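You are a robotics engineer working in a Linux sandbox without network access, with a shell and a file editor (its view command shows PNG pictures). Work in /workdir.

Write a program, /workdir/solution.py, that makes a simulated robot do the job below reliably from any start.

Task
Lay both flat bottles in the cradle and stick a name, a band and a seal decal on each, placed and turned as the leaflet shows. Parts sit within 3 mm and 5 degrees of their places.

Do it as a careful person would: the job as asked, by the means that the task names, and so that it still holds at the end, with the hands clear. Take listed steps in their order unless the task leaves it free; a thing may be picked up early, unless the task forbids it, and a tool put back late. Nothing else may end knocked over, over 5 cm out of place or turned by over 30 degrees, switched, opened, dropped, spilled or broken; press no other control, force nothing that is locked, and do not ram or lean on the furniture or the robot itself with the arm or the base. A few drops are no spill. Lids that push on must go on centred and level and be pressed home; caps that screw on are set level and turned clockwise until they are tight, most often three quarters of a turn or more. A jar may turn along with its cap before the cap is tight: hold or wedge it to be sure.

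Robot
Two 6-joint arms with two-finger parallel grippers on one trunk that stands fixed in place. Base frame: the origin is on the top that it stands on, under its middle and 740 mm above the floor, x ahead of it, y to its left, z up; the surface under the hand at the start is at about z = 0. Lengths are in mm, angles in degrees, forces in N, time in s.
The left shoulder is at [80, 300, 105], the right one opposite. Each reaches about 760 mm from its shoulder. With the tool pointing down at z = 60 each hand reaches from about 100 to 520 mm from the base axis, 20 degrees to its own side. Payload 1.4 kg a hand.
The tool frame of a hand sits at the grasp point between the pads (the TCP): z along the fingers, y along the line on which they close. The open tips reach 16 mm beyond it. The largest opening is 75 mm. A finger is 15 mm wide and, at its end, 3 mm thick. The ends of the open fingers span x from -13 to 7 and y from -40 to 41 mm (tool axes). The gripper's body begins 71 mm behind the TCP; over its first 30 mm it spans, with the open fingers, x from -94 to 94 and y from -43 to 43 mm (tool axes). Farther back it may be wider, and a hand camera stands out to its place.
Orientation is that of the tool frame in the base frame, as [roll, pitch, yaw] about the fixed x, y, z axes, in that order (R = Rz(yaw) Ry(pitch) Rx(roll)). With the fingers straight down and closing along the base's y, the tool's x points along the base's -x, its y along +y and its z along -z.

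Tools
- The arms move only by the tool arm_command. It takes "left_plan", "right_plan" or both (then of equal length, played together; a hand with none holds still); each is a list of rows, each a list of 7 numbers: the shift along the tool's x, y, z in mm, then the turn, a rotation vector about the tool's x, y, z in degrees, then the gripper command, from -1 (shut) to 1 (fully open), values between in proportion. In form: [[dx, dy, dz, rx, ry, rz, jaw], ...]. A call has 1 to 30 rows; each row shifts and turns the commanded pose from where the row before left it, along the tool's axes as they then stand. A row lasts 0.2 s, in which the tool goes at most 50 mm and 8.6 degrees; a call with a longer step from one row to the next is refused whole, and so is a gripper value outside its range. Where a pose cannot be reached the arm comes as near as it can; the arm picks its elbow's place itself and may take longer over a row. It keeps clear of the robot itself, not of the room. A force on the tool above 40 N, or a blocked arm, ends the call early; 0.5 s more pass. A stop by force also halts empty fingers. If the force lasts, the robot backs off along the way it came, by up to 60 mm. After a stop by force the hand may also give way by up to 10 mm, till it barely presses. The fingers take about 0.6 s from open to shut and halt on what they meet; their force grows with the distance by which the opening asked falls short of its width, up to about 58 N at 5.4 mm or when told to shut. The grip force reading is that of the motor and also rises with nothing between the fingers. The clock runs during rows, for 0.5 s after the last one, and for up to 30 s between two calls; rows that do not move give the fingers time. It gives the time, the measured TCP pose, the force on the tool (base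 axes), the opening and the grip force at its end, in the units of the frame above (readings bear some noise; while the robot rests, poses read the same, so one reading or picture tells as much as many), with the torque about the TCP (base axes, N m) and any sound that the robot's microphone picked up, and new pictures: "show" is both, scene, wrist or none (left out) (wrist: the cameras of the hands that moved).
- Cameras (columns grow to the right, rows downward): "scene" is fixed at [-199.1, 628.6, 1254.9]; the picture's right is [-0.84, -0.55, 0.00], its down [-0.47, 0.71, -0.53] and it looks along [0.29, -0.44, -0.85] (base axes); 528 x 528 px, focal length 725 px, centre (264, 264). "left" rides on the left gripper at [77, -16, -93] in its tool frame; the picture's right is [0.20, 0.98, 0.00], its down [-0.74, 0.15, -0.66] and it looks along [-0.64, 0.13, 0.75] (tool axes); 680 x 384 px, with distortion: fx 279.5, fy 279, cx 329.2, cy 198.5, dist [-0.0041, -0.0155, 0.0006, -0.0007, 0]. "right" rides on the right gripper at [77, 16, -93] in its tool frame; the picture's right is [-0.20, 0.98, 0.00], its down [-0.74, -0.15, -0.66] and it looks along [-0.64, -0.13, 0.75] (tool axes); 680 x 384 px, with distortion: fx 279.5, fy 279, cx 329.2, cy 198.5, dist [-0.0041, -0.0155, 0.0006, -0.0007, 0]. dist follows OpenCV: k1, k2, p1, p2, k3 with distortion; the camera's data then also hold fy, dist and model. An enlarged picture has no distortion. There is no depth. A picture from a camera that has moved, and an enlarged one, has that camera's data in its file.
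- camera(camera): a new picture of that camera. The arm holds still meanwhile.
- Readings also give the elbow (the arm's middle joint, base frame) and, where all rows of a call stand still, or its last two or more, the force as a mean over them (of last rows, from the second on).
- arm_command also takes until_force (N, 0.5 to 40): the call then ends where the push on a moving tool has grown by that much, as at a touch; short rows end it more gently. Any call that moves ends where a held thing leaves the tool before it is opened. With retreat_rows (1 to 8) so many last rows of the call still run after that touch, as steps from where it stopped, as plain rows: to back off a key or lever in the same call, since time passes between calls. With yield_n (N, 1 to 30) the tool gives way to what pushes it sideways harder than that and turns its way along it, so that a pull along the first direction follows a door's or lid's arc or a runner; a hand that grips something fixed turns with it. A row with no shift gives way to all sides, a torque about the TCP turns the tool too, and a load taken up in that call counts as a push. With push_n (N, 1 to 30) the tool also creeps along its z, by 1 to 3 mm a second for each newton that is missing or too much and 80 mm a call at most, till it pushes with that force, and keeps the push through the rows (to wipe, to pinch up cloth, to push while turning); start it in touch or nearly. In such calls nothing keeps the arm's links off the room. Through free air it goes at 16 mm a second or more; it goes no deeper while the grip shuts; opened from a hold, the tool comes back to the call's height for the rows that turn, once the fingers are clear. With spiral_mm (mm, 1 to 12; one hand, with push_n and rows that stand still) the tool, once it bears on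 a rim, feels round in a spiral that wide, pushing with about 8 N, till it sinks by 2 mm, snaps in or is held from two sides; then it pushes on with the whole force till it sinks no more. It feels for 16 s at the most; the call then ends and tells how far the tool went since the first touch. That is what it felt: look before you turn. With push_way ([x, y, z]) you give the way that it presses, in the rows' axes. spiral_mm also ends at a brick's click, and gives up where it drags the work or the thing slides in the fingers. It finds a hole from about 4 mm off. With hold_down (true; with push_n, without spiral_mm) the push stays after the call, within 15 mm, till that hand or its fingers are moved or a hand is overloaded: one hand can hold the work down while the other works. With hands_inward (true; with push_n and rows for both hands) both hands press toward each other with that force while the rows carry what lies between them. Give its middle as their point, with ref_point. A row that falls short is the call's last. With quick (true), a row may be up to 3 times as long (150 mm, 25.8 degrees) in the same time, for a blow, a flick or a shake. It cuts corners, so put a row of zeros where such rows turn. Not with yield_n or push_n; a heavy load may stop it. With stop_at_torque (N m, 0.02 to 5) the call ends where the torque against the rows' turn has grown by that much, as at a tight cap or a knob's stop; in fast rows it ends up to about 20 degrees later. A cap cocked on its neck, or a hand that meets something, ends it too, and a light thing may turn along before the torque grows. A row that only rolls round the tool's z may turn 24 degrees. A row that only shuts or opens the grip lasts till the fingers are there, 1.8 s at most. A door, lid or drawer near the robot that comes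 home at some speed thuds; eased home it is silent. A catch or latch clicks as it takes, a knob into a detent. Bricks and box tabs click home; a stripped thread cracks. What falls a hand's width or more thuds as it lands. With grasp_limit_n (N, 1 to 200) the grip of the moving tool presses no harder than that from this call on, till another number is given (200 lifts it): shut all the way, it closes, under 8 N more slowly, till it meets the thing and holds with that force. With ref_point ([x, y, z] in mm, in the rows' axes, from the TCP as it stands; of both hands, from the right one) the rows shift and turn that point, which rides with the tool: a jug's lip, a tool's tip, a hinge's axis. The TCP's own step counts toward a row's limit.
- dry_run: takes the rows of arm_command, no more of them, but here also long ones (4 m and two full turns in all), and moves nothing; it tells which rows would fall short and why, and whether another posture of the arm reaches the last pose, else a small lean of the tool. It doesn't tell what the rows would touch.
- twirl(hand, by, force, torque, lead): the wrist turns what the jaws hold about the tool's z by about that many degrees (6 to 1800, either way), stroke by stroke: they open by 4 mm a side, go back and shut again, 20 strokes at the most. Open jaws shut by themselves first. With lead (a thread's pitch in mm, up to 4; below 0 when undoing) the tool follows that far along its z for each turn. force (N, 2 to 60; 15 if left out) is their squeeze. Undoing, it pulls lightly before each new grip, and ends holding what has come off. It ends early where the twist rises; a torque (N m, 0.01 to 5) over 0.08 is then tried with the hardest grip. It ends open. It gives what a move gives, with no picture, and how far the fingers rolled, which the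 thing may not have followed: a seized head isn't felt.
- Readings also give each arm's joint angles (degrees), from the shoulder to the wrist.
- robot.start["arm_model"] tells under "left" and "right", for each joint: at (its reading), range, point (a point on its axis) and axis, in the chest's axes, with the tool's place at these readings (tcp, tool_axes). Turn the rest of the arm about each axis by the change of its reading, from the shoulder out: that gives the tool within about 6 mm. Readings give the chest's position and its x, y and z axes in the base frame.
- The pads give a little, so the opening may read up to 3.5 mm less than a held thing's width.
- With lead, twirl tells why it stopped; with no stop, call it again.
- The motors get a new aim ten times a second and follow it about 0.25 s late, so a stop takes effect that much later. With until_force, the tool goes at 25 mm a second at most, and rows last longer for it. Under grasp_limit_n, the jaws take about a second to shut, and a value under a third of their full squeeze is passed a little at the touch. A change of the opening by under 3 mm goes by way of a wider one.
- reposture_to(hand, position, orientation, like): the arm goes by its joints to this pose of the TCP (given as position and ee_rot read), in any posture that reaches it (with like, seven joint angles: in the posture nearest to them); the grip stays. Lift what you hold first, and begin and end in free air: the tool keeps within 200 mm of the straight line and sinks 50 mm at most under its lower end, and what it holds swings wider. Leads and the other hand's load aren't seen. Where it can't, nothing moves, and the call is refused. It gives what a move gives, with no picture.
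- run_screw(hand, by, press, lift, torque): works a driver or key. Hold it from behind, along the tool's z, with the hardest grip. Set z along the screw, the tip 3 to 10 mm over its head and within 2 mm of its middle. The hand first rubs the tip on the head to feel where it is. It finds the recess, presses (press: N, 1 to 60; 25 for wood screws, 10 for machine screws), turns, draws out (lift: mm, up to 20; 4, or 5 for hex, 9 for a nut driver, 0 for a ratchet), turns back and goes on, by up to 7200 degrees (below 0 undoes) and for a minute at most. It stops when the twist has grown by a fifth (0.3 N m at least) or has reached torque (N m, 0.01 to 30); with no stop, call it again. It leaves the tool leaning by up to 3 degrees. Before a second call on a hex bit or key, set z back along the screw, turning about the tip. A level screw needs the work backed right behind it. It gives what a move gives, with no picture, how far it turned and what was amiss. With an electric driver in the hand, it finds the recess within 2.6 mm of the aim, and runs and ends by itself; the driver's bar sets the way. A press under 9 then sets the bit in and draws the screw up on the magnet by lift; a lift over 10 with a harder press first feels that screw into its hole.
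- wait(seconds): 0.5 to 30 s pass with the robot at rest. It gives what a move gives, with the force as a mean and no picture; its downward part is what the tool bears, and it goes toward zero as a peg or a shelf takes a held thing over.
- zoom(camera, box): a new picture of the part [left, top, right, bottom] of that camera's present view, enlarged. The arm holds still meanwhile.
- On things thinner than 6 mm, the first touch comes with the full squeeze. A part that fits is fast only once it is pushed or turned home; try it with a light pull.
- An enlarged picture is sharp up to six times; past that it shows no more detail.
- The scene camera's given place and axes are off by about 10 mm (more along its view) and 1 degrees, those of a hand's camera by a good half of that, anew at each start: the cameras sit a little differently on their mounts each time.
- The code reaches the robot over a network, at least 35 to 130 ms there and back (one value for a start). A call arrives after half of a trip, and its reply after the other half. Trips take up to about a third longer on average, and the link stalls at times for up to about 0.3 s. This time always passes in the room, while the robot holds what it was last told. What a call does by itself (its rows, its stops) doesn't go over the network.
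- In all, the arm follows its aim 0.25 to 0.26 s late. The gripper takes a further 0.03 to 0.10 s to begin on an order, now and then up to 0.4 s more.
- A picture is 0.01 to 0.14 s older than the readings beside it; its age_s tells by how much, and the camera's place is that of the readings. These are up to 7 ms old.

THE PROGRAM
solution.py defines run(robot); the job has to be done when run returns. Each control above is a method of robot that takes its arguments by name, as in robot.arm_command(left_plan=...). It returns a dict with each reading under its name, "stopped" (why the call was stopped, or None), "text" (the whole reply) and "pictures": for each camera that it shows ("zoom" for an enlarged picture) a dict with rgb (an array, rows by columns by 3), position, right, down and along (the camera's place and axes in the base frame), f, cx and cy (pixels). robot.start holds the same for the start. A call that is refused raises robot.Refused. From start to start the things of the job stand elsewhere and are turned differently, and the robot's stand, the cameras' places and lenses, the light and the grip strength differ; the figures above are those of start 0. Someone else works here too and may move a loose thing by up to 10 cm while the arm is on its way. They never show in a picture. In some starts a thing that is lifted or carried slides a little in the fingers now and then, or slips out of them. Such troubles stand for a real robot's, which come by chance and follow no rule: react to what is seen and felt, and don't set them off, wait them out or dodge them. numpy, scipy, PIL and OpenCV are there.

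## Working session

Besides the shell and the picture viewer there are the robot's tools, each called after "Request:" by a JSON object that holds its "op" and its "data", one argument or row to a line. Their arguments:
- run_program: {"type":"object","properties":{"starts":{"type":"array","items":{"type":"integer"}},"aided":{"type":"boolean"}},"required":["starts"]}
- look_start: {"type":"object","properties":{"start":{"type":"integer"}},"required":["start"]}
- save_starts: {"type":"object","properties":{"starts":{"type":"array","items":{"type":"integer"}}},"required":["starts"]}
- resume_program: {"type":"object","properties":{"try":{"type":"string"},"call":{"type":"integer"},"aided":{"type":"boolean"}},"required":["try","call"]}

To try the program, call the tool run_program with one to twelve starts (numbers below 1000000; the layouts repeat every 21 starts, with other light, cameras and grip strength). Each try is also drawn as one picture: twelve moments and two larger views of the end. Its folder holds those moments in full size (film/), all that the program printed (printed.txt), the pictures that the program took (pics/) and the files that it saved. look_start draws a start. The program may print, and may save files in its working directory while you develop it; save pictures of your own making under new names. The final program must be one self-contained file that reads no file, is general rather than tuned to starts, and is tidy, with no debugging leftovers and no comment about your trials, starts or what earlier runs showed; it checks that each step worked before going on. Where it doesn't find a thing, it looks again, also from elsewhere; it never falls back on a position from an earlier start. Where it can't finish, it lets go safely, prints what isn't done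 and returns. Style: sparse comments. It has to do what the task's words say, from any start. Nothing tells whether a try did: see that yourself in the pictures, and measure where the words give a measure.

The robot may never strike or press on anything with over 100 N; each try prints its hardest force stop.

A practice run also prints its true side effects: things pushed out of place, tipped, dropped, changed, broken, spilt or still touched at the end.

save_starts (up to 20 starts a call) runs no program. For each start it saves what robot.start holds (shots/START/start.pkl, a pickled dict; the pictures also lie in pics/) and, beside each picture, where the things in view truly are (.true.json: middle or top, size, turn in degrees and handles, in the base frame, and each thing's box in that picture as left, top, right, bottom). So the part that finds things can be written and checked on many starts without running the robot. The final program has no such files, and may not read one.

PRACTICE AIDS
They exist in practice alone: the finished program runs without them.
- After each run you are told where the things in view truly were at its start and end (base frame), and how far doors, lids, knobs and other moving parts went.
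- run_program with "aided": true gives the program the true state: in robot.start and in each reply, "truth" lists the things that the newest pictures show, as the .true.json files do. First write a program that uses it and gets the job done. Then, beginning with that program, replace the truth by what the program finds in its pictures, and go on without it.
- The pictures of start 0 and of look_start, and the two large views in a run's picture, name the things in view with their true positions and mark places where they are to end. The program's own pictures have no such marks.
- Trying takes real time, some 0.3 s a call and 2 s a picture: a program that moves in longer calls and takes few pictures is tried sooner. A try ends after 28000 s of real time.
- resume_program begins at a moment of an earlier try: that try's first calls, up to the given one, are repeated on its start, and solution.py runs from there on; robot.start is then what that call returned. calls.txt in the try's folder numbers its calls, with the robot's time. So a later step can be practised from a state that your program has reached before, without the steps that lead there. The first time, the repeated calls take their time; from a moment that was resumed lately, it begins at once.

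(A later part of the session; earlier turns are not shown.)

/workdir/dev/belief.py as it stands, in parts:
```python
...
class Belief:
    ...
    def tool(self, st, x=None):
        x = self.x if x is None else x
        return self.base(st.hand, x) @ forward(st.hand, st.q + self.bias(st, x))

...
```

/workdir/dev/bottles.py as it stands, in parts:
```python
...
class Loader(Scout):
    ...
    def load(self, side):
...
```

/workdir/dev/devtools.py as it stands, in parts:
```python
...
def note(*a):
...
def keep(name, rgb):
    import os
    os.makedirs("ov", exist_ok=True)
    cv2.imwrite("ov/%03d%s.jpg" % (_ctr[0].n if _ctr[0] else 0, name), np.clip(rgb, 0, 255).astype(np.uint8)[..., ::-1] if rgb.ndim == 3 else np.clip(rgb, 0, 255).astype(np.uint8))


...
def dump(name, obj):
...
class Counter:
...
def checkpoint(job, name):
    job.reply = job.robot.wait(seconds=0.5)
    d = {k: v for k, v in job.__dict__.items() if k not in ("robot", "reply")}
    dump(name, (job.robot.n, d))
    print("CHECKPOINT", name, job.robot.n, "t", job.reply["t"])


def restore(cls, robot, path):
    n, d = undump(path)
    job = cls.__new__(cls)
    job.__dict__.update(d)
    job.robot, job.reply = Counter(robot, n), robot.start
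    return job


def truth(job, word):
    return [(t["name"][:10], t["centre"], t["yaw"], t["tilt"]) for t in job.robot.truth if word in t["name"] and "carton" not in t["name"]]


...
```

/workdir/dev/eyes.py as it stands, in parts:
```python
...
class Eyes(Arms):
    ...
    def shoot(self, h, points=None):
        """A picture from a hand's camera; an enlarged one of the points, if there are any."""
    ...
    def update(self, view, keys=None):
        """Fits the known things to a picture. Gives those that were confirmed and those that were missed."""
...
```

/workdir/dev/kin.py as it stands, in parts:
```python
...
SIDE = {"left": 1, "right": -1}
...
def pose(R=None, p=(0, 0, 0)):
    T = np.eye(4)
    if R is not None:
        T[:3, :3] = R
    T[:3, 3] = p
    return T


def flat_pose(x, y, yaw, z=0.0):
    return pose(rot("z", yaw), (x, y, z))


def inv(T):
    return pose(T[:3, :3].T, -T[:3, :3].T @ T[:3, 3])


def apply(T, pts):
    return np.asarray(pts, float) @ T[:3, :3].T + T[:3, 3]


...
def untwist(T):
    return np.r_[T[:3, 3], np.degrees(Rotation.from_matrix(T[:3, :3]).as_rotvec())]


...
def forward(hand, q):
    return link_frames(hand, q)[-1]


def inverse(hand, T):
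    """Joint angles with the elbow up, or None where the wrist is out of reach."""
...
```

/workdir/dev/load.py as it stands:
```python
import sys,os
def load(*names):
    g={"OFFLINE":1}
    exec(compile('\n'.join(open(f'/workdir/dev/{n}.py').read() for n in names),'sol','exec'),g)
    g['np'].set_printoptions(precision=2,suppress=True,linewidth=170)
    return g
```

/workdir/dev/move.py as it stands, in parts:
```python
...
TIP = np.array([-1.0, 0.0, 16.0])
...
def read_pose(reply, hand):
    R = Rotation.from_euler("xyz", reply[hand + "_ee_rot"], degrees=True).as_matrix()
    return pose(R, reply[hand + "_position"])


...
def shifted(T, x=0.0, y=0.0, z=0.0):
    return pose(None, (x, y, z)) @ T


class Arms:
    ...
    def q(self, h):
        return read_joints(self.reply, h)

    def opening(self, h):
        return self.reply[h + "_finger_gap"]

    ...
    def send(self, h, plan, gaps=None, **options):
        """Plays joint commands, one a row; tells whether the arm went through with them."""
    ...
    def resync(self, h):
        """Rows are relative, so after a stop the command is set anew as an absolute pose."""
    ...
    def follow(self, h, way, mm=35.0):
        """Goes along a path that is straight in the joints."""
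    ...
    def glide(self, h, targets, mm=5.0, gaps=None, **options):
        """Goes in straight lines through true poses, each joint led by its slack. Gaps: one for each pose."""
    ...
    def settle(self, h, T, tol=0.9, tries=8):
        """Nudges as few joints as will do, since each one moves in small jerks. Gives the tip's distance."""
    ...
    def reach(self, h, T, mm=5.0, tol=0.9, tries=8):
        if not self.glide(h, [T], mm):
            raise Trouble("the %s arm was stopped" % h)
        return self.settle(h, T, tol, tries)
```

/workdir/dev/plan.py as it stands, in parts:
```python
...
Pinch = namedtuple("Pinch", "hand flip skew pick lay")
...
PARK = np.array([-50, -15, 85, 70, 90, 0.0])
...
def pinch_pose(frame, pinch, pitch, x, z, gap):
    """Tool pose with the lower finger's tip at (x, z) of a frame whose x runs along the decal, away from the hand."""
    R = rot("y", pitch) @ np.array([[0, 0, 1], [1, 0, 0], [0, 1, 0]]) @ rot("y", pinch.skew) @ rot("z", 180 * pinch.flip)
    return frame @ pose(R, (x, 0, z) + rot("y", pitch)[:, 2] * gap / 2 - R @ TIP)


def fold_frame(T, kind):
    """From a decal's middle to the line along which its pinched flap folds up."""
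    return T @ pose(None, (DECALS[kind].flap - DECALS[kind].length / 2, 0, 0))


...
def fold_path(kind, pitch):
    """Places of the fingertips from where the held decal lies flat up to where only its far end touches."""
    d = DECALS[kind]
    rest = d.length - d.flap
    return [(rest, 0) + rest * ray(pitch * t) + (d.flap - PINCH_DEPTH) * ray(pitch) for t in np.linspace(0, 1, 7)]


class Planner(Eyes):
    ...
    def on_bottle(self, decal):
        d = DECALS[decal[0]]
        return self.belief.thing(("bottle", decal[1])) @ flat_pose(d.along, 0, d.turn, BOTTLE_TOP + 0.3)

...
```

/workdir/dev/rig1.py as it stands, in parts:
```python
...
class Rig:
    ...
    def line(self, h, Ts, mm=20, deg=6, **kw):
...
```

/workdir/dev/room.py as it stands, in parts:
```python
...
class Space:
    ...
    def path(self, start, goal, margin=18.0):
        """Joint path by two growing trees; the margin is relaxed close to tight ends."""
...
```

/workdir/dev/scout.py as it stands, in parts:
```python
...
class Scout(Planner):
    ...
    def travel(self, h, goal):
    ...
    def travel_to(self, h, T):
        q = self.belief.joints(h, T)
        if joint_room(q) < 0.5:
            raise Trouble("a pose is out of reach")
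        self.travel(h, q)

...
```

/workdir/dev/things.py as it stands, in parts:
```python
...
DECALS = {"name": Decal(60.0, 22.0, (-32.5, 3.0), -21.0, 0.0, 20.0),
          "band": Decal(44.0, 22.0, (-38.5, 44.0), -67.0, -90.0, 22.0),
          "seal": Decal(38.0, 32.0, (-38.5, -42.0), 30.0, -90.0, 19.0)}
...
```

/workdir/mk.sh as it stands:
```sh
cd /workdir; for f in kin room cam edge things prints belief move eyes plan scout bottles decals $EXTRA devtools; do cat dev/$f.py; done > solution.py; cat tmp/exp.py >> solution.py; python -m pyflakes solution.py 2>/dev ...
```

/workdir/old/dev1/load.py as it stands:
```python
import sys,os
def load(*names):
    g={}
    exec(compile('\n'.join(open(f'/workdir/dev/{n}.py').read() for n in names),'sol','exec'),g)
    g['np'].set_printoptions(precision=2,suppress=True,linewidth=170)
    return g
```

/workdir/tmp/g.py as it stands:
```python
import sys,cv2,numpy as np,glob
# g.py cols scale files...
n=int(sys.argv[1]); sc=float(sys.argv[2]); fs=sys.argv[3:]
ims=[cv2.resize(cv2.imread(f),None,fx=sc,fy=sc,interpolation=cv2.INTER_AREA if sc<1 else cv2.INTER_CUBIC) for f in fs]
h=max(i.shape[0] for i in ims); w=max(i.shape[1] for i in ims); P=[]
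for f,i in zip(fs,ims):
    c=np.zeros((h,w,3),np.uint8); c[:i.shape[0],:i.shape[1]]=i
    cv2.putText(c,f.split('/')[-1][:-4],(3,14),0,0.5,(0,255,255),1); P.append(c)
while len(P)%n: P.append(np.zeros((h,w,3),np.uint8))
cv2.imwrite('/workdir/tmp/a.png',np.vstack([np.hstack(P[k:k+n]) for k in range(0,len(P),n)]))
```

View /workdir/tmp/a.png

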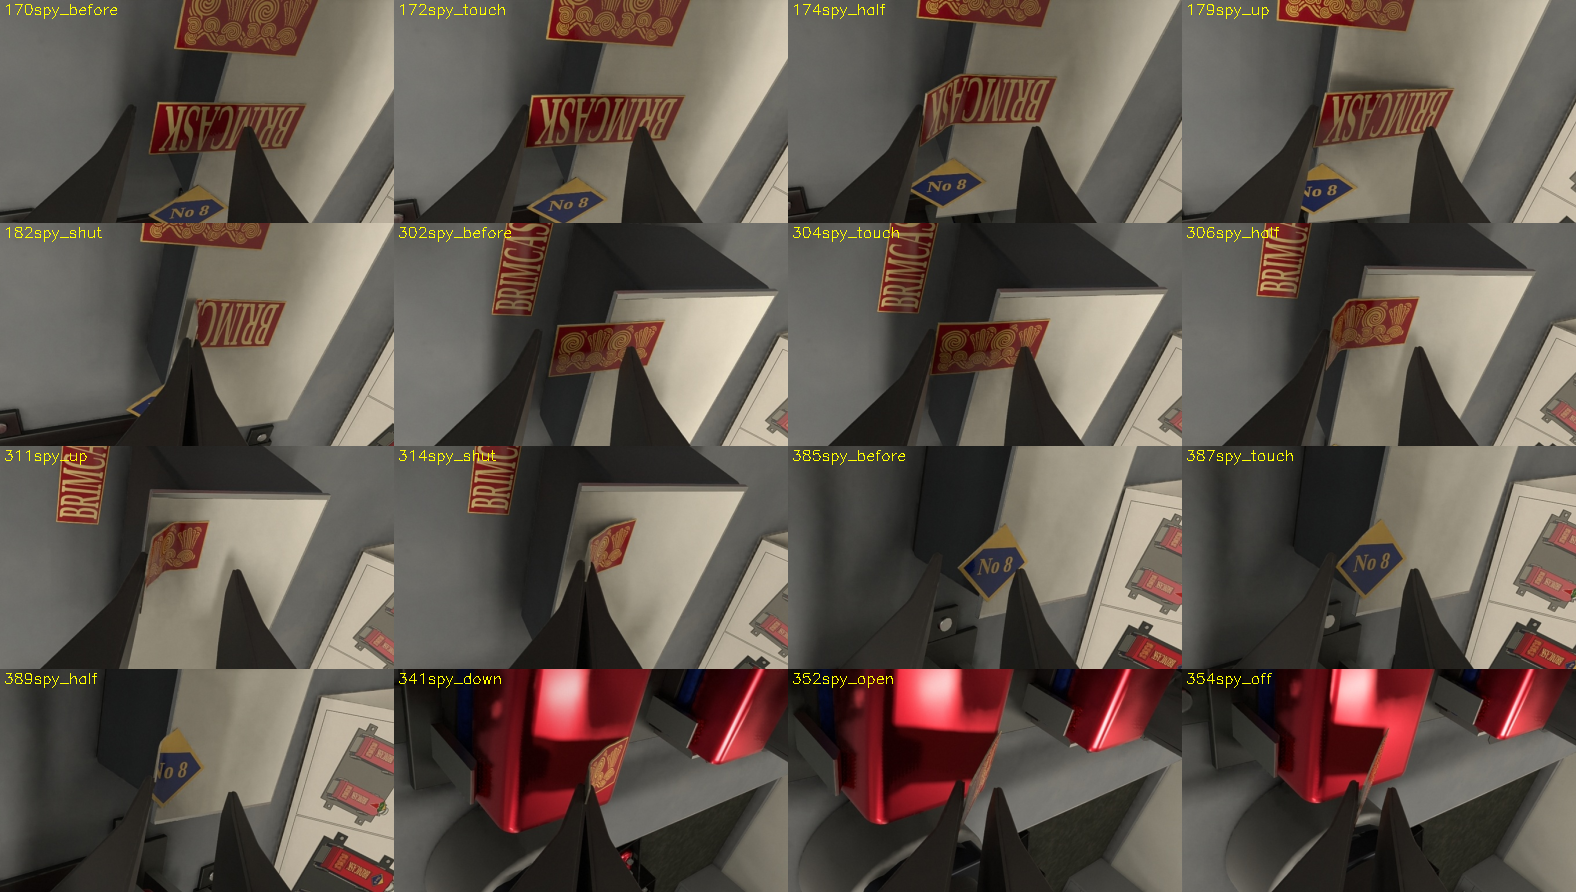

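```bash
cd /workdir && cat > tmp/common.py <<'E'
class Dev(Labeller):
    def spy(self,tag,decal,h):
        v=self.shoot(h,apply(self.tool(h),[TIP+(i,j,k) for i in (-30,30) for j in (-25,25) for k in (-15,30)]))
        t=[x for x in truth(self,decal[0])]; p=self.tool(h)[:3,3]; t=min(t,key=lambda x:np.linalg.norm(np.array(x[1])-p)) if t else None
        keep('spy_'+tag,v.rgb); note('spy',tag,t and (np.array(t[1]).astype(int).tolist(),t[2],t[3]),'gap',self.opening(h),'tip',apply(self.tool(h),TIP).round(1),'F',self.reply[h+'_ft_force'])
E
cat > tmp/exp0.py <<'E'
def run(robot):
    J=restore(Dev,robot,'/workdir/runs/031_start4/band1.pkl')
    decal=('band','left'); pinch=Pinch('left',0,0,65,50); h='left'; kind='band'; pitch=50; d=DECALS[kind]
    place=lambda:J.on_bottle(decal)
    arc=fold_path(kind,pitch)
    def at(tip,g=0.0,y=0): return pinch_pose(fold_frame(place()@pose(None,(0,y,0)),kind),pinch,pitch,*tip,g)
    S=lambda t:J.spy(t,decal,h)
    J.travel_to(h,at(arc[-1]+(0,22))); J.update(J.shoot(h)); J.reach(h,at(arc[-1]+(0,4)))
    J.glide(h,[at(t) for t in arc[::-1]],2.5); J.settle(h,at(arc[0])); S('z0')
    for z in (-2,-4,-6):
        J.glide(h,[at(arc[0]+(0,z))],2); S('z%d'%z)
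    checkpoint(J,'a')
    def push(dz):
        T=forward(h,J.cmd[h]); J.send(h,[inverse(h,shifted(T,z=dz*k/4)) for k in (1,2,3,4,4)])
    push(-12); S('push')
    push(12); S('back')
    checkpoint(J,'b')
    tip=apply(inv(fold_frame(place(),kind))@J.tool(h),TIP)[[0,2]]
    J.glide(h,[at(tip,g) for g in (5,10)],gaps=[5,10]); S('open')
    for k in range(1,5):
        J.glide(h,[at(tip-(5*k,0),10)],2); S('out%d'%k)
    J.glide(h,[at(tip-(20,-20),10)],4); S('up')
E
cat > go.sh <<'E'
cd /workdir; cat tmp/common.py tmp/exp0.py > tmp/exp.py; sh mk.sh; python -c "import solution"
E
sh go.sh
```

```text
(no output)
```

Request:
{"op": "resume_program", "data": {
  "try": "031_start4",
  "call": 318,
  "aided": true
}}

```text
start 4: the program ran to its end; ended at 440 s after 40 calls; force stops 0; side effects: dc band is still touched; picture: runs/032_start4/film.png
truly, at the start (base frame, mm): flat red bottle middle [314.0, 345.0, 17.0], turned -78.0 degrees; band decal middle [194.0, 223.0, 75.0], turned -4.0 degrees; name decal middle [197.0, 182.0, 75.0], turned -94.0 degrees; blue seal decal middle [187.0, 138.0, 75.0], turned -4.0 degrees; flat red bottle middle [270.0, -455.0, 17.0], turned -71.0 degrees; band decal middle [266.0, -183.0, 75.0], turned -7.0 degrees; name decal middle [267.0, -225.0, 75.0], turned -97.0 degrees; green seal decal middle [255.0, -269.0, 75.0], turned -7.0 degrees; decal feeder middle [299.0, -232.0, 38.0], turned -97.0 degrees; name decal carton middle [560.0, -390.0, 35.0], turned -87.0 degrees; decal feeder middle [229.0, 176.0, 38.0], turned -94.0 degrees; leaflet middle [512.0, -58.0, 133.0], turned -87.0 degrees; decal squeegee middle [315.0, -60.0, 30.0], turned -90.0 degrees; seal decal carton middle [550.0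, -565.0, 35.0], turned -95.0 degrees
truly, at the end (base frame, mm): flat red bottle middle [168.0, 9.0, 43.0], turned -90.0 degrees; band decal middle [105.0, 21.0, 85.0], turned -89.0 degrees; blue seal decal middle [187.0, 138.0, 75.0], turned -4.0 degrees; flat red bottle middle [169.0, -127.0, 43.0], turned -90.0 degrees; band decal middle [266.0, -183.0, 75.0], turned -7.0 degrees; name decal middle [267.0, -225.0, 75.0], turned -97.0 degrees; green seal decal middle [255.0, -269.0, 75.0], turned -7.0 degrees; decal feeder middle [229.0, 176.0, 38.0], turned -94.0 degrees; decal squeegee middle [315.0, -60.0, 30.0], turned -90.0 degrees; decal feeder middle [299.0, -232.0, 38.0], turned -97.0 degrees; seal decal carton middle [550.0, -565.0, 35.0], turned -95.0 degrees; leaflet middle [512.0, -58.0, 133.0], turned -87.0 degrees; name decal carton middle [560.0, -390.0, 35.0], turned -87.0 degrees
CHECKPOINT a 341 t 424.3
CHECKPOINT b 346 t 428.6
```

```bash
cd /workdir/runs; r=$(ls -d */ | tail -1); echo $r; grep spy $r/log.txt; cd $r/ov; python /workdir/tmp/g.py 4 0.5 *spy*
```

```text
032_start4/
334 spy z0 ([103, 4, 69], -89.0, 20) gap 0.0 tip [101.5  17.7  68.2] F [-0.9, -0.2, -0.3]
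336 spy z-2 ([104, 1, 73], -89.0, 36) gap 0.0 tip [101.4  13.   75.7] F [0.1, -0.6, 0.4]
338 spy z-4 ([104, 0, 70], -89.0, 24) gap 0.0 tip [102.8  13.7  69.6] F [0.2, -0.4, 0.9]
340 spy z-6 ([104, 0, 70], -89.0, 30) gap 0.0 tip [102.3  12.4  71.4] F [0.4, -1.4, -0.1]
343 spy push ([104, 0, 66], -89.0, 2) gap 0.0 tip [102.7  13.9  61.5] F [0.4, 0.4, 0.2]
345 spy back ([105, 0, 68], -89.0, 15) gap 0.0 tip [103.2  14.3  64.8] F [-0.3, 0.6, -0.4]
348 spy open ([105, -3, 68], -89.0, 32) gap 10.5 tip [102.9   6.7  71.9] F [0.6, -0.3, -1.4]
350 spy out1 ([105, 2, 71], -90.0, 33) gap 10.5 tip [103.1  11.1  75.8] F [-0.5, 0.0, 0.7]
352 spy out2 ([105, 5, 72], -89.0, 31) gap 10.5 tip [102.5  14.9  76.2] F [-0.2, -0.2, -0.5]
354 spy out3 ([105, 10, 72], -90.0, 32) gap 10.5 tip [102.8  19.5  77.2] F [0.6, -0.7, -0.5]
356 spy out4 ([105, 16, 72], -90.0, 33) gap 10.5 tip [102.6  25.7  77.2] F [-0.6, -1.2, 1.1]
358 spy up ([105, 21, 85], -89.0, 49) gap 10.5 tip [102.9  26.6  94.5] F [0.3, -0.7, -0.9]
```

View /workdir/tmp/a.png

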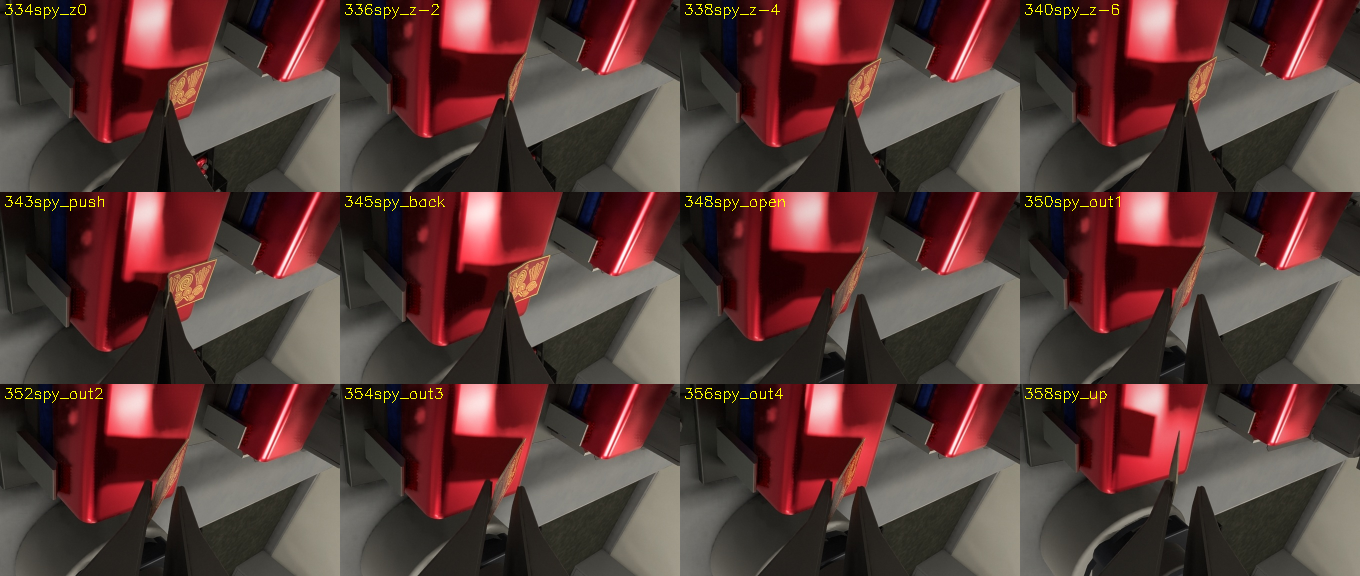

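```bash
cd /workdir && cat > tmp/exp0.py <<'E'
def run(robot):
    J=Dev(Counter(robot)); out=[]
    for h in SIDE: J.follow(h,[J.cmd[h],np.array([J.cmd[h][0],-12,93,83,90,0])])
    J.follow('right',[J.cmd['right'],PARK])
    h='left'; J.follow(h,[J.cmd[h],PARK])
    P=Pinch(h,0,0,0,0)
    for F,pitch in ((flat_pose(100,20,-90,150),50),(flat_pose(280,200,0,150),55),(flat_pose(190,-120,-90,150),50)):
        q0=inverse(h,pinch_pose(F,P,pitch,0,0,0)); J.travel(h,q0); print(q0)
        seq=list(np.arange(0,2.01,0.1))+list(np.arange(1.9,-1.01,-0.1))+[-.5,0,.5,1,1.5,2,1.5,1,.5,0,-.5,-1]
        for d in seq:
            J.send(h,[q0+d]*2); out.append((0,q0,J.cmd[h].copy(),J.q(h)))
        for rate in (0.1,0.3,1,3):
            for a,b in ((-1,3),(3,-1)):
                n=int(round(4/rate)); J.send(h,[q0+a+(b-a)*k/n for k in range(1,n+1)]+[q0+b]); out.append((rate,q0,J.cmd[h].copy(),J.q(h)))
                J.reply=J.robot.wait(seconds=3); out.append((-rate,q0,J.cmd[h].copy(),J.q(h)))
    dump('fr',out)
E
sh go.sh
```

```text
(no output)
```

Request:
{"op": "run_program", "data": {
  "starts": [4,12],
  "aided": true
}}

```text
start 4: the program crashed; ended at 126 s after 85 calls; force stops 0; side effects: none; picture: runs/033_start4/film.png
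truly, at the start (base frame, mm): flat red bottle middle [314.0, 345.0, 17.0], turned -78.0 degrees; band decal middle [194.0, 223.0, 75.0], turned -4.0 degrees; name decal middle [197.0, 182.0, 75.0], turned -94.0 degrees; blue seal decal middle [187.0, 138.0, 75.0], turned -4.0 degrees; flat red bottle middle [270.0, -455.0, 17.0], turned -71.0 degrees; band decal middle [266.0, -183.0, 75.0], turned -7.0 degrees; name decal middle [267.0, -225.0, 75.0], turned -97.0 degrees; green seal decal middle [255.0, -269.0, 75.0], turned -7.0 degrees; decal feeder middle [299.0, -232.0, 38.0], turned -97.0 degrees; name decal carton middle [560.0, -390.0, 35.0], turned -87.0 degrees; decal feeder middle [229.0, 176.0, 38.0], turned -94.0 degrees; leaflet middle [512.0, -58.0, 133.0], turned -87.0 degrees; decal squeegee middle [315.0, -60.0, 30.0], turned -90.0 degrees; seal decal carton middle [550.0, -565.0, 35.0], turned -95.0 degrees
truly, at the end (base frame, mm): flat red bottle middle [314.0, 345.0, 17.0], turned -78.0 degrees; band decal middle [194.0, 223.0, 75.0], turned -4.0 degrees; name decal middle [197.0, 182.0, 75.0], turned -94.0 degrees; blue seal decal middle [187.0, 138.0, 75.0], turned -4.0 degrees; flat red bottle middle [270.0, -455.0, 17.0], turned -71.0 degrees; band decal middle [266.0, -183.0, 75.0], turned -7.0 degrees; name decal middle [267.0, -225.0, 75.0], turned -97.0 degrees; green seal decal middle [255.0, -269.0, 75.0], turned -7.0 degrees; decal feeder middle [229.0, 176.0, 38.0], turned -94.0 degrees; decal squeegee middle [315.0, -60.0, 30.0], turned -90.0 degrees; decal feeder middle [299.0, -232.0, 38.0], turned -97.0 degrees; seal decal carton middle [550.0, -565.0, 35.0], turned -95.0 degrees; leaflet middle [512.0, -58.0, 133.0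], turned -87.0 degrees; name decal carton middle [560.0, -390.0, 35.0], turned -87.0 degrees
[ 91.06 -36.06 133.47  42.6   90.68 -89.19]
Traceback (most recent call last):
  File "solution.py", line 1706, in run
    n=int(round(4/rate)); J.send(h,[q0+a+(b-a)*k/n for k in range(1,n+1)]+[q0+b]); out.append((rate,q0,J.cmd[h].copy(),J.q(h)))
                          ~~~~~~^^^^^^^^^^^^^^^^^^^^^^^^^^^^^^^^^^^^^^^^^^^^^^^^^
  File "solution.py", line 842, in send
    self.reply = self.robot.arm_command(**{h + "_plan": rows}, **options)
                 ~~~~~~~~~~~~~~~~~~~~~~^^^^^^^^^^^^^^^^^^^^^^^^^^^^^^^^^^
  File "solution.py", line 1662, in f
    r = a(**kw)
Refused: row 1 steps farther than a row can; nothing moved

start 12: the program crashed; ended at 135 s after 85 calls; force stops 0; side effects: none; picture: runs/033_start12/film.png
truly, at the start (base frame, mm): flat red bottle middle [271.0, 341.0, 17.0], turned -68.0 degrees; band decal middle [255.0, 206.0, 75.0], turned 18.0 degrees; name decal middle [273.0, 169.0, 75.0], turned -72.0 degrees; blue seal decal middle [282.0, 124.0, 75.0], turned 18.0 degrees; flat red bottle middle [115.0, -485.0, 17.0], turned -79.0 degrees; band decal middle [268.0, -185.0, 75.0], turned 9.0 degrees; name decal middle [281.0, -224.0, 75.0], turned -81.0 degrees; green seal decal middle [282.0, -270.0, 75.0], turned 9.0 degrees; decal feeder middle [313.0, -222.0, 38.0], turned -81.0 degrees; decal feeder middle [305.0, 176.0, 38.0], turned -72.0 degrees; name decal carton middle [560.0, -390.0, 35.0], turned -87.0 degrees; decal squeegee middle [315.0, -60.0, 30.0], turned -90.0 degrees; leaflet middle [530.0, -24.0, 133.0], turned -89.0 degrees; seal decal carton middle [550.0, -565.0, 35.0], turned -95.0 degrees
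truly, at the end (base frame, mm): flat red bottle middle [271.0, 341.0, 17.0], turned -68.0 degrees; band decal middle [255.0, 206.0, 75.0], turned 18.0 degrees; name decal middle [273.0, 169.0, 75.0], turned -72.0 degrees; flat red bottle middle [115.0, -485.0, 17.0], turned -79.0 degrees; band decal middle [268.0, -185.0, 75.0], turned 9.0 degrees; name decal middle [281.0, -224.0, 75.0], turned -81.0 degrees; green seal decal middle [282.0, -270.0, 75.0], turned 9.0 degrees; decal feeder middle [305.0, 176.0, 38.0], turned -72.0 degrees; decal feeder middle [313.0, -222.0, 38.0], turned -81.0 degrees; seal decal carton middle [550.0, -565.0, 35.0], turned -95.0 degrees; name decal carton middle [560.0, -390.0, 35.0], turned -87.0 degrees; leaflet middle [530.0, -24.0, 133.0], turned -89.0 degrees
[ 91.06 -36.06 133.47  42.6   90.68 -89.19]
Traceback (most recent call last):
  File "solution.py", line 1706, in run
    n=int(round(4/rate)); J.send(h,[q0+a+(b-a)*k/n for k in range(1,n+1)]+[q0+b]); out.append((rate,q0,J.cmd[h].copy(),J.q(h)))
                          ~~~~~~^^^^^^^^^^^^^^^^^^^^^^^^^^^^^^^^^^^^^^^^^^^^^^^^^
  File "solution.py", line 842, in send
    self.reply = self.robot.arm_command(**{h + "_plan": rows}, **options)
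                 ~~~~~~~~~~~~~~~~~~~~~~^^^^^^^^^^^^^^^^^^^^^^^^^^^^^^^^^^
  File "solution.py", line 1662, in f
    r = a(**kw)
Refused: row 1 steps farther than a row can; nothing moved
```

```bash
cd /workdir; cat > tmp/fr.py <<'E'
import pickle,glob,numpy as np,cv2,sys
np.set_printoptions(precision=2,suppress=True,linewidth=170)
im=np.full((900,1500,3),255,np.uint8)
for n,f in enumerate(sorted(glob.glob('runs/033*/fr.pkl'))):
    D=pickle.load(open(f,'rb')); m=len(D)//3
    for p in range(3):
        d=D[p*m:(p+1)*m]; S=[x for x in d if x[0]==0]
        for j in range(6):
            o=np.array([j*250+100,p*300+190])
            pts=np.array([o+((x[2][j]-x[1][j])*65,-(x[3][j]-x[1][j])*65) for x in S]).astype(np.int32)
            cv2.line(im,tuple(o+(-65,65)),tuple(o+(130,-130)),(200,200,200)); c=[(255,0,0),(0,0,255)][n]
            cv2.polylines(im,[pts[:51]],False,c); [cv2.circle(im,tuple(q),2,c,-1) for q in pts[:51]]; [cv2.circle(im,tuple(q),4,c,1) for q in pts[51:]]
        if p!=1:
          for rate in (0.1,1,-1,3): print(n,p,rate,*[x[2]-x[3] for x in d if x[0]==rate])
cv2.imwrite('tmp/a.png',im)
E
python tmp/fr.py
```

```text
(no output)
```

View /workdir/tmp/a.png

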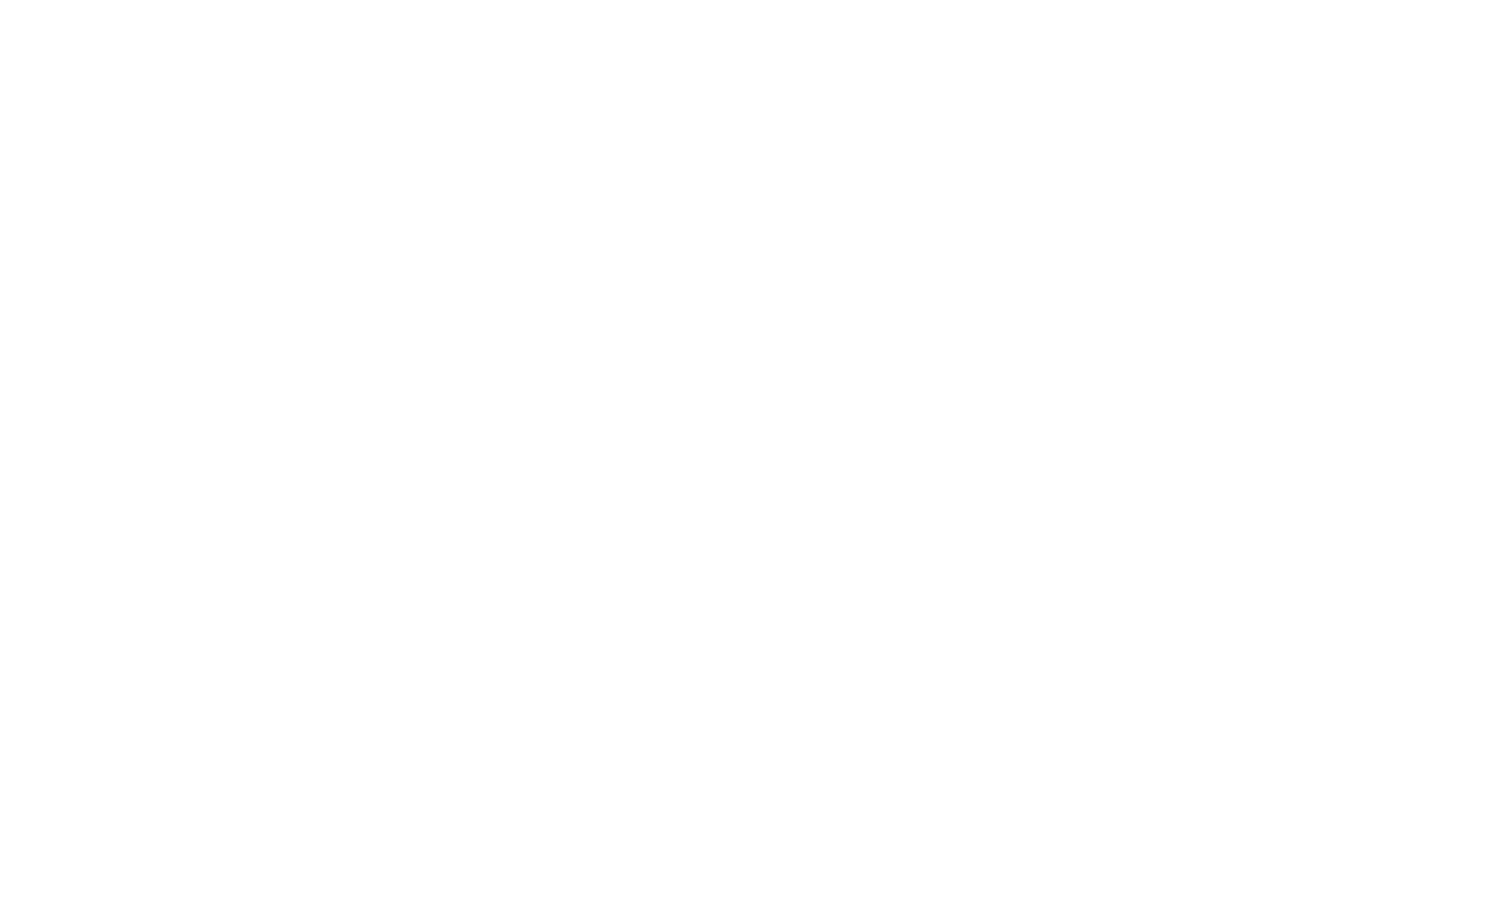

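```bash
cd /workdir && sed -i 's/for rate in (0.1,0.3,1,3)/for rate in (0.1,0.3,1,2)/' tmp/exp0.py && sed -i "s/033\*/034*/; s/(0.1,1,-1,3)/(0.1,1,-1,2)/" tmp/fr.py && cat > go.sh <<'E'
cd /workdir; sed 's/^def run(/def run0(/' tmp/exp0.py | cat tmp/common.py - > tmp/exp.py
cat >> tmp/exp.py <<'F'
def run(robot):
    import traceback
    try: run0(robot)
    except Exception as e:
        print('EXC',repr(e)[:200],[(f.name,f.lineno) for f in traceback.extract_tb(e.__traceback__)][-4:])
F
sh mk.sh; python -c "import solution"
E
sh go.sh
```

```text
(no output)
```

Request:
{"op": "run_program", "data": {
  "starts": [4,12],
  "aided": true
}}

```text
start 4: the program ran to its end; ended at 381 s after 252 calls; force stops 0; side effects: none; picture: runs/034_start4/film.png
truly, at the start (base frame, mm): flat red bottle middle [314.0, 345.0, 17.0], turned -78.0 degrees; band decal middle [194.0, 223.0, 75.0], turned -4.0 degrees; name decal middle [197.0, 182.0, 75.0], turned -94.0 degrees; blue seal decal middle [187.0, 138.0, 75.0], turned -4.0 degrees; flat red bottle middle [270.0, -455.0, 17.0], turned -71.0 degrees; band decal middle [266.0, -183.0, 75.0], turned -7.0 degrees; name decal middle [267.0, -225.0, 75.0], turned -97.0 degrees; green seal decal middle [255.0, -269.0, 75.0], turned -7.0 degrees; decal feeder middle [299.0, -232.0, 38.0], turned -97.0 degrees; name decal carton middle [560.0, -390.0, 35.0], turned -87.0 degrees; decal feeder middle [229.0, 176.0, 38.0], turned -94.0 degrees; leaflet middle [512.0, -58.0, 133.0], turned -87.0 degrees; decal squeegee middle [315.0, -60.0, 30.0], turned -90.0 degrees; seal decal carton middle [550.0, -565.0, 35.0], turned -95.0 degrees
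truly, at the end (base frame, mm): flat red bottle middle [314.0, 345.0, 17.0], turned -78.0 degrees; flat red bottle middle [270.0, -455.0, 17.0], turned -71.0 degrees; decal squeegee middle [315.0, -60.0, 30.0], turned -90.0 degrees; decal feeder middle [299.0, -232.0, 38.0], turned -97.0 degrees; decal feeder middle [229.0, 176.0, 38.0], turned -94.0 degrees; leaflet middle [512.0, -58.0, 133.0], turned -87.0 degrees; seal decal carton middle [550.0, -565.0, 35.0], turned -95.0 degrees; name decal carton middle [560.0, -390.0, 35.0], turned -87.0 degrees
[ 91.06 -36.06 133.47  42.6   90.68 -89.19]
[ 51.09 -26.3  124.28  58.28 116.51 -44.58]
[  73.97   -0.58  109.29   32.41   79.78 -102.41]

start 12: the program ran to its end; ended at 407 s after 252 calls; force stops 0; side effects: none; picture: runs/034_start12/film.png
truly, at the start (base frame, mm): flat red bottle middle [271.0, 341.0, 17.0], turned -68.0 degrees; band decal middle [255.0, 206.0, 75.0], turned 18.0 degrees; name decal middle [273.0, 169.0, 75.0], turned -72.0 degrees; blue seal decal middle [282.0, 124.0, 75.0], turned 18.0 degrees; flat red bottle middle [115.0, -485.0, 17.0], turned -79.0 degrees; band decal middle [268.0, -185.0, 75.0], turned 9.0 degrees; name decal middle [281.0, -224.0, 75.0], turned -81.0 degrees; green seal decal middle [282.0, -270.0, 75.0], turned 9.0 degrees; decal feeder middle [313.0, -222.0, 38.0], turned -81.0 degrees; decal feeder middle [305.0, 176.0, 38.0], turned -72.0 degrees; name decal carton middle [560.0, -390.0, 35.0], turned -87.0 degrees; decal squeegee middle [315.0, -60.0, 30.0], turned -90.0 degrees; leaflet middle [530.0, -24.0, 133.0], turned -89.0 degrees; seal decal carton middle [550.0, -565.0, 35.0], turned -95.0 degrees
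truly, at the end (base frame, mm): flat red bottle middle [271.0, 341.0, 17.0], turned -68.0 degrees; name decal middle [273.0, 169.0, 75.0], turned -72.0 degrees; blue seal decal middle [282.0, 124.0, 75.0], turned 18.0 degrees; flat red bottle middle [115.0, -485.0, 17.0], turned -79.0 degrees; decal squeegee middle [315.0, -60.0, 30.0], turned -90.0 degrees; decal feeder middle [305.0, 176.0, 38.0], turned -72.0 degrees; leaflet middle [530.0, -24.0, 133.0], turned -89.0 degrees; seal decal carton middle [550.0, -565.0, 35.0], turned -95.0 degrees; name decal carton middle [560.0, -390.0, 35.0], turned -87.0 degrees
[ 91.06 -36.06 133.47  42.6   90.68 -89.19]
[ 51.09 -26.3  124.28  58.28 116.51 -44.58]
[  73.97   -0.58  109.29   32.41   79.78 -102.41]
```

```bash
cd /workdir; python tmp/fr.py
```

```text
0 0 0.1 [0.37 0.63 0.14 0.8  0.19 0.23] [-0.07 -0.36 -0.53 -0.66 -0.14  0.  ]
0 0 1 [0.67 0.43 0.41 0.6  0.49 0.51] [-0.37 -0.05 -0.83 -0.61 -0.62 -0.68]
0 0 -1 [0.66 0.45 0.37 0.62 0.49 0.51] [-0.35 -0.03 -0.81 -0.6  -0.56 -0.67]
0 0 2 [0.16 0.45 0.15 0.83 0.24 0.21] [ 0.29 -0.75 -0.25 -0.85 -0.1   0.22]
0 2 0.1 [0.3  0.51 0.09 0.94 0.17 0.2 ] [-0.4  -1.06 -0.42 -0.63 -0.63 -0.37]
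0 2 1 [0.25 0.32 0.19 1.16 0.3  0.27] [ 0.1  -0.99 -0.48 -0.43 -0.23 -0.3 ]
0 2 -1 [0.24 0.33 0.14 1.2  0.34 0.25] [ 0.09 -0.97 -0.41 -0.42 -0.22 -0.32]
0 2 2 [0.68 0.6  0.02 1.12 0.58 0.6 ] [-0.03 -0.77 -0.97 -0.14 -0.41 -0.38]
1 0 0.1 [-0.07  0.47  0.16  0.6   0.14 -0.12] [-0.12 -0.36 -0.5  -0.44 -0.39 -0.21]
1 0 1 [1.2  0.02 0.58 0.86 1.1  1.19] [ 0.14 -0.17 -0.74 -0.28 -0.3   0.  ]
1 0 -1 [1.18 0.05 0.54 0.87 1.09 1.17] [ 0.12 -0.18 -0.72 -0.3  -0.32 -0.01]
1 0 2 [0.51 0.64 0.15 0.7  0.52 0.47] [ 0.51 -0.37 -0.78 -0.34 -0.16  0.28]
1 2 0.1 [0.29 0.3  0.02 0.65 0.29 0.11] [-0.22 -0.97 -0.62 -0.3  -0.33 -0.24]
1 2 1 [0.31 0.32 0.65 0.37 0.58 0.58] [ 0.05 -0.78 -0.7  -0.42 -0.23 -0.3 ]
1 2 -1 [0.29 0.31 0.64 0.34 0.56 0.57] [ 0.06 -0.77 -0.63 -0.4  -0.21 -0.3 ]
1 2 2 [0.18 0.42 0.09 0.91 0.42 0.4 ] [-0.03 -0.79 -0.99 -0.01 -0.32 -0.3 ]
```

View /workdir/tmp/a.png

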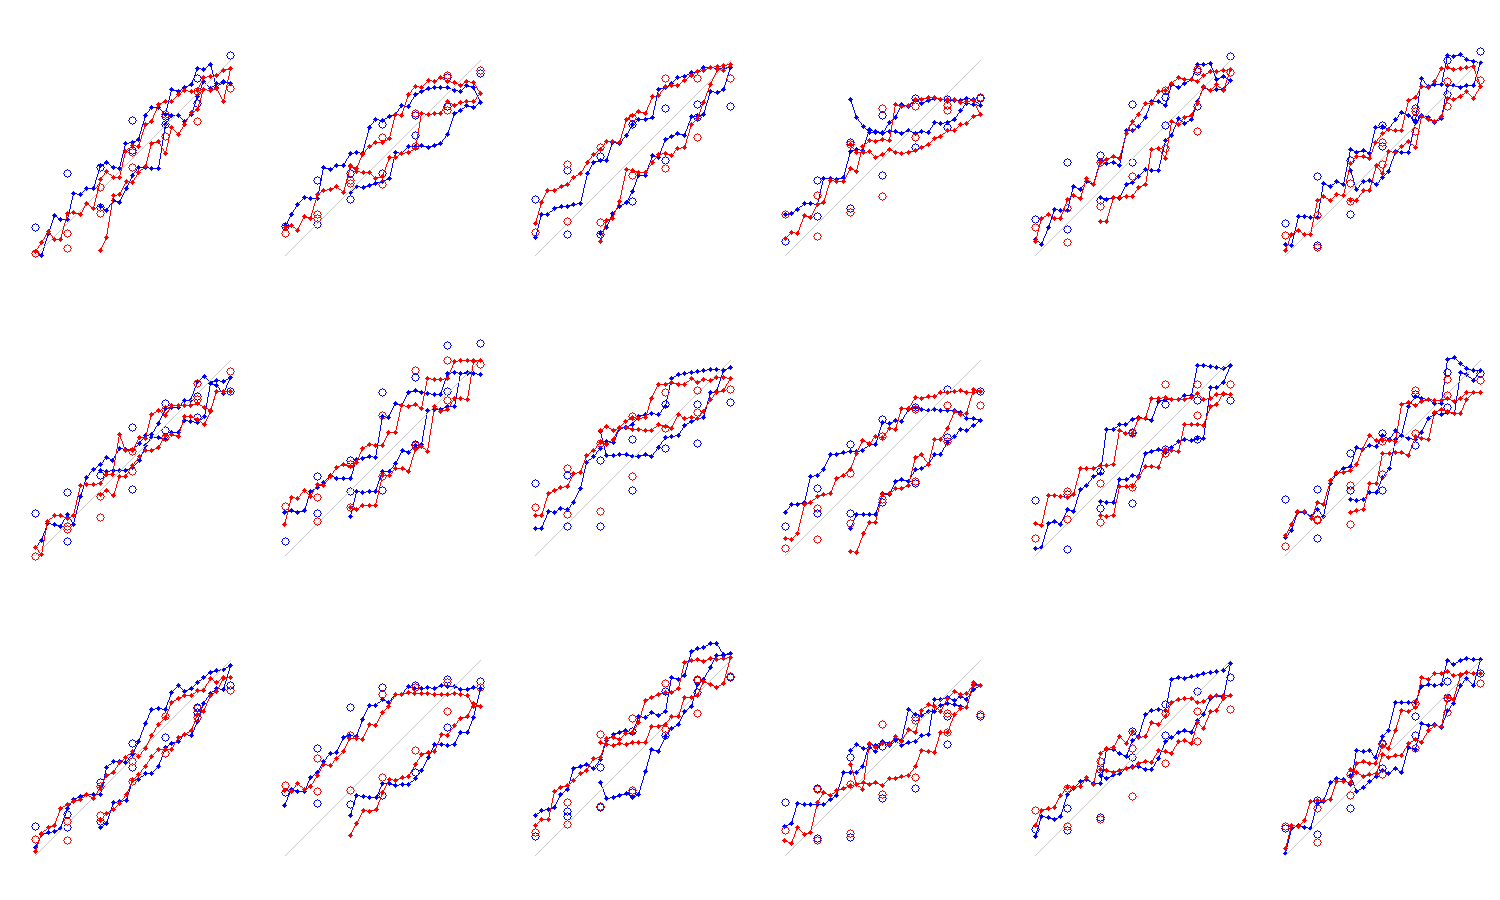

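```bash
cd /workdir; cat > tmp/fr2.py <<'E'
import sys; sys.path.insert(0,'dev')
from load import load; globals().update(load('kin'))
import pickle
D=pickle.load(open('runs/034_start12/fr.pkl','rb')); m=len(D)//3
prev=None
for x in D[:30]:
    C,Q=forward('left',x[2]),forward('left',x[3])
    print('%.1f'%(x[2]-x[1])[0],(x[3]-x[1]),'cmd',(C[:3,3]-forward('left',x[1])[:3,3]).round(1),'is',(Q[:3,3]-forward('left',x[1])[:3,3]).round(1),untwist(pose(Q[:3,:3]@C[:3,:3].T))[3:])
E
python tmp/fr2.py
```

```text
0.0 [-0.26 -0.03 -0.66  1.39 -0.11  0.3 ] cmd [0. 0. 0.] is [0.9 3.  0.9] [0.7  0.27 0.41]
0.1 [-0.31  0.06 -0.57  1.11 -0.15  0.01] cmd [-0.2  0.5 -1.4] is [1.  2.1 0.7] [0.3  0.13 0.18]
0.2 [-0.16  0.04 -0.37  0.98 -0.11  0.13] cmd [-0.3  1.1 -2.8] is [ 0.5  2.3 -0.3] [0.05 0.19 0.11]
0.3 [-0.2   0.07 -0.26  0.89 -0.13  0.15] cmd [-0.5  1.6 -4.2] is [ 0.6  2.3 -1. ] [-0.2   0.24  0.11]
0.4 [ 0.02  0.1  -0.2   0.9   0.09  0.09] cmd [-0.7  2.2 -5.5] is [ 0.2  2.3 -1.4] [-0.4   0.06 -0.06]
0.5 [ 0.23  0.13 -0.02  0.89  0.12  0.19] cmd [-0.8  2.7 -6.9] is [-0.7  2.7 -2.8] [-0.49  0.11 -0.21]
0.6 [0.35 0.18 0.22 0.9  0.21 0.29] cmd [-1.   3.3 -8.3] is [-0.9  3.4 -4.7] [-0.49  0.13 -0.23]
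0.7 [0.35 0.57 0.23 0.9  0.31 0.59] cmd [-1.2  3.9 -9.6] is [-0.7  3.3 -6.5] [-0.39  0.25  0.03]
0.8 [0.33 0.55 0.53 0.86 0.3  0.58] cmd [ -1.3   4.4 -11. ] is [-0.6  4.  -8.5] [-0.44  0.27 -0.01]
0.9 [0.33 0.67 0.5  0.92 0.29 0.58] cmd [ -1.5   5.  -12.3] is [-0.6  4.  -8.9] [-0.58  0.3  -0.05]
1.0 [1.   0.66 0.77 0.87 0.76 1.05] cmd [ -1.6   5.6 -13.7] is [ -2.3   4.7 -10.5] [-0.69  0.24 -0.11]
1.1 [1.15 0.68 0.82 0.9  0.84 1.14] cmd [ -1.8   6.2 -15. ] is [ -2.8   4.9 -11. ] [-0.88  0.27 -0.18]
1.2 [1.14 0.65 0.87 0.89 1.09 1.11] cmd [ -1.9   6.8 -16.3] is [ -2.    5.1 -11. ] [-1.18  0.08 -0.08]
1.3 [1.06 0.69 0.84 1.04 1.02 1.03] cmd [ -2.1   7.4 -17.7] is [ -1.8   5.5 -11.3] [-1.33  0.12 -0.14]
1.4 [1.17 0.72 1.12 1.02 1.09 1.1 ] cmd [ -2.2   8.  -19. ] is [ -2.1   6.2 -13.4] [-1.32  0.13 -0.19]
1.5 [1.43 0.85 1.13 1.04 1.36 1.6 ] cmd [ -2.3   8.6 -20.3] is [ -2.6   6.5 -14.1] [-1.47  0.24  0.06]
1.6 [1.66 1.18 1.16 1.08 1.58 1.61] cmd [ -2.5   9.3 -21.6] is [ -3.    6.4 -15.6] [-1.37  0.09 -0.07]
1.7 [1.56 1.23 1.52 1.22 1.54 1.58] cmd [ -2.6   9.9 -22.9] is [ -2.6   8.  -18.6] [-1.12  0.12 -0.05]
1.8 [1.64 1.29 1.49 1.34 1.55 1.61] cmd [ -2.8  10.5 -24.2] is [ -2.9   8.2 -19. ] [-1.26  0.16 -0.14]
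1.9 [1.65 1.26 1.55 1.31 1.55 1.61] cmd [ -2.9  11.2 -25.5] is [ -2.9   8.3 -19.2] [-1.56  0.2  -0.18]
2.0 [1.64 1.34 1.89 1.3  1.69 1.97] cmd [ -3.   11.8 -26.8] is [ -2.4   9.6 -21.9] [-1.46  0.31  0.15]
1.9 [1.67 1.57 1.86 1.4  1.74 1.97] cmd [ -2.9  11.2 -25.5] is [ -2.4   9.7 -22.8] [-0.86  0.22  0.19]
1.8 [1.58 1.6  1.86 1.41 1.7  2.  ] cmd [ -2.8  10.5 -24.2] is [ -2.1   9.8 -23.1] [-0.52  0.22  0.33]
1.7 [1.94 1.52 1.89 1.38 1.95 2.08] cmd [ -2.6   9.9 -22.9] is [ -3.    9.7 -22.6] [-0.33  0.03  0.22]
1.6 [1.85 1.53 1.88 1.37 1.93 2.06] cmd [ -2.5   9.3 -21.6] is [ -2.7   9.7 -22.6] [-0.03 -0.    0.31]
1.5 [1.87 1.57 1.83 1.38 1.94 2.07] cmd [ -2.3   8.6 -20.3] is [ -2.7   9.5 -22.5] [ 0.26 -0.04  0.35]
1.4 [1.62 1.57 1.81 1.4  1.69 1.62] cmd [ -2.2   8.  -19. ] is [ -2.3   9.3 -22.4] [ 0.56 -0.14  0.13]
1.3 [1.57 1.57 1.75 1.41 1.64 1.62] cmd [ -2.1   7.4 -17.7] is [ -2.2   9.1 -22. ] [ 0.81 -0.13  0.19]
1.2 [1.51 1.57 1.72 1.38 1.57 1.6 ] cmd [ -1.9   6.8 -16.3] is [ -2.2   9.  -21.8] [ 1.06 -0.11  0.23]
1.1 [1.54 1.51 1.64 1.33 1.62 1.71] cmd [ -1.8   6.2 -15. ] is [ -2.2   8.6 -20.9] [ 1.15 -0.11  0.36]
```

```bash
cd /workdir && cat > tmp/exp0.py <<'E'
def run(robot):
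    J=Dev(Counter(robot)); out=[]
    for h in SIDE: J.follow(h,[J.cmd[h],np.array([J.cmd[h][0],-12,93,83,90,0])])
    J.follow('right',[J.cmd['right'],PARK])
    h='left'; J.follow(h,[J.cmd[h],PARK])
    P=Pinch(h,0,0,0,0)
    q0=inverse(h,pinch_pose(flat_pose(100,20,-90,150),P,50,0,0,0)); J.travel(h,q0)
    def rec(tag): out.append((tag,J.cmd[h]-q0,np.delete(np.array(J.reply[h+'_joint angles']),2)-q0,inverse(h,read_pose(J.reply,h))-q0,J.reply['t']))
    for k in range(12): J.send(h,[q0]*2); rec('zero')
    for k in range(12): J.send(h,[q0+0.003*(k%2)]*2); rec('tiny')
    for k in range(12): J.send(h,[q0+0.1,q0]); rec('forth')
    for k in range(12): J.send(h,[q0+0.003*(k%2)]); rec('tiny1')
    for d in list(np.arange(0,2.01,0.1))+list(np.arange(1.9,-.01,-0.1))+[1,0,1,0,1,0]:
        J.cmd[h]=q0+d; J.resync(h); rec('repo')
    dump('fr',out)
E
sh go.sh
```

```text
(no output)
```

Request:
{"op": "resume_program", "data": {
  "try": "034_start12",
  "call": 0,
  "aided": true
}}

```text
refused: call: 1 to 252 in that try
```

```bash
cd /workdir; python - <<'E'
import pickle,glob,numpy as np
np.set_printoptions(precision=2,suppress=True,linewidth=170)
D=pickle.load(open(sorted(glob.glob('runs/*/fr.pkl'))[-1],'rb'))
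print('raw-solved std',np.std([x[2]-x[3] for x in D],0))
for tag in ('zero','tiny','forth','tiny1','repo'):
    X=[x for x in D if x[0]==tag]; print(tag)
    for j in ((0,2,4) if tag!='repo' else range(6)): print('  J%d'%(j+1),' '.join('%d'%round(100*(x[2][j]+x[3][j])/2) for x in X))
E
```

```text
raw-solved std [0.28 0.46 0.44 0.45 0.44 0.32]
zero
  J1 
  J3 
  J5 
tiny
  J1 
  J3 
  J5 
forth
  J1 
  J3 
  J5 
tiny1
  J1 
  J3 
  J5 
repo
  J1 
  J2 
  J3 
  J4 
  J5 
  J6 
```

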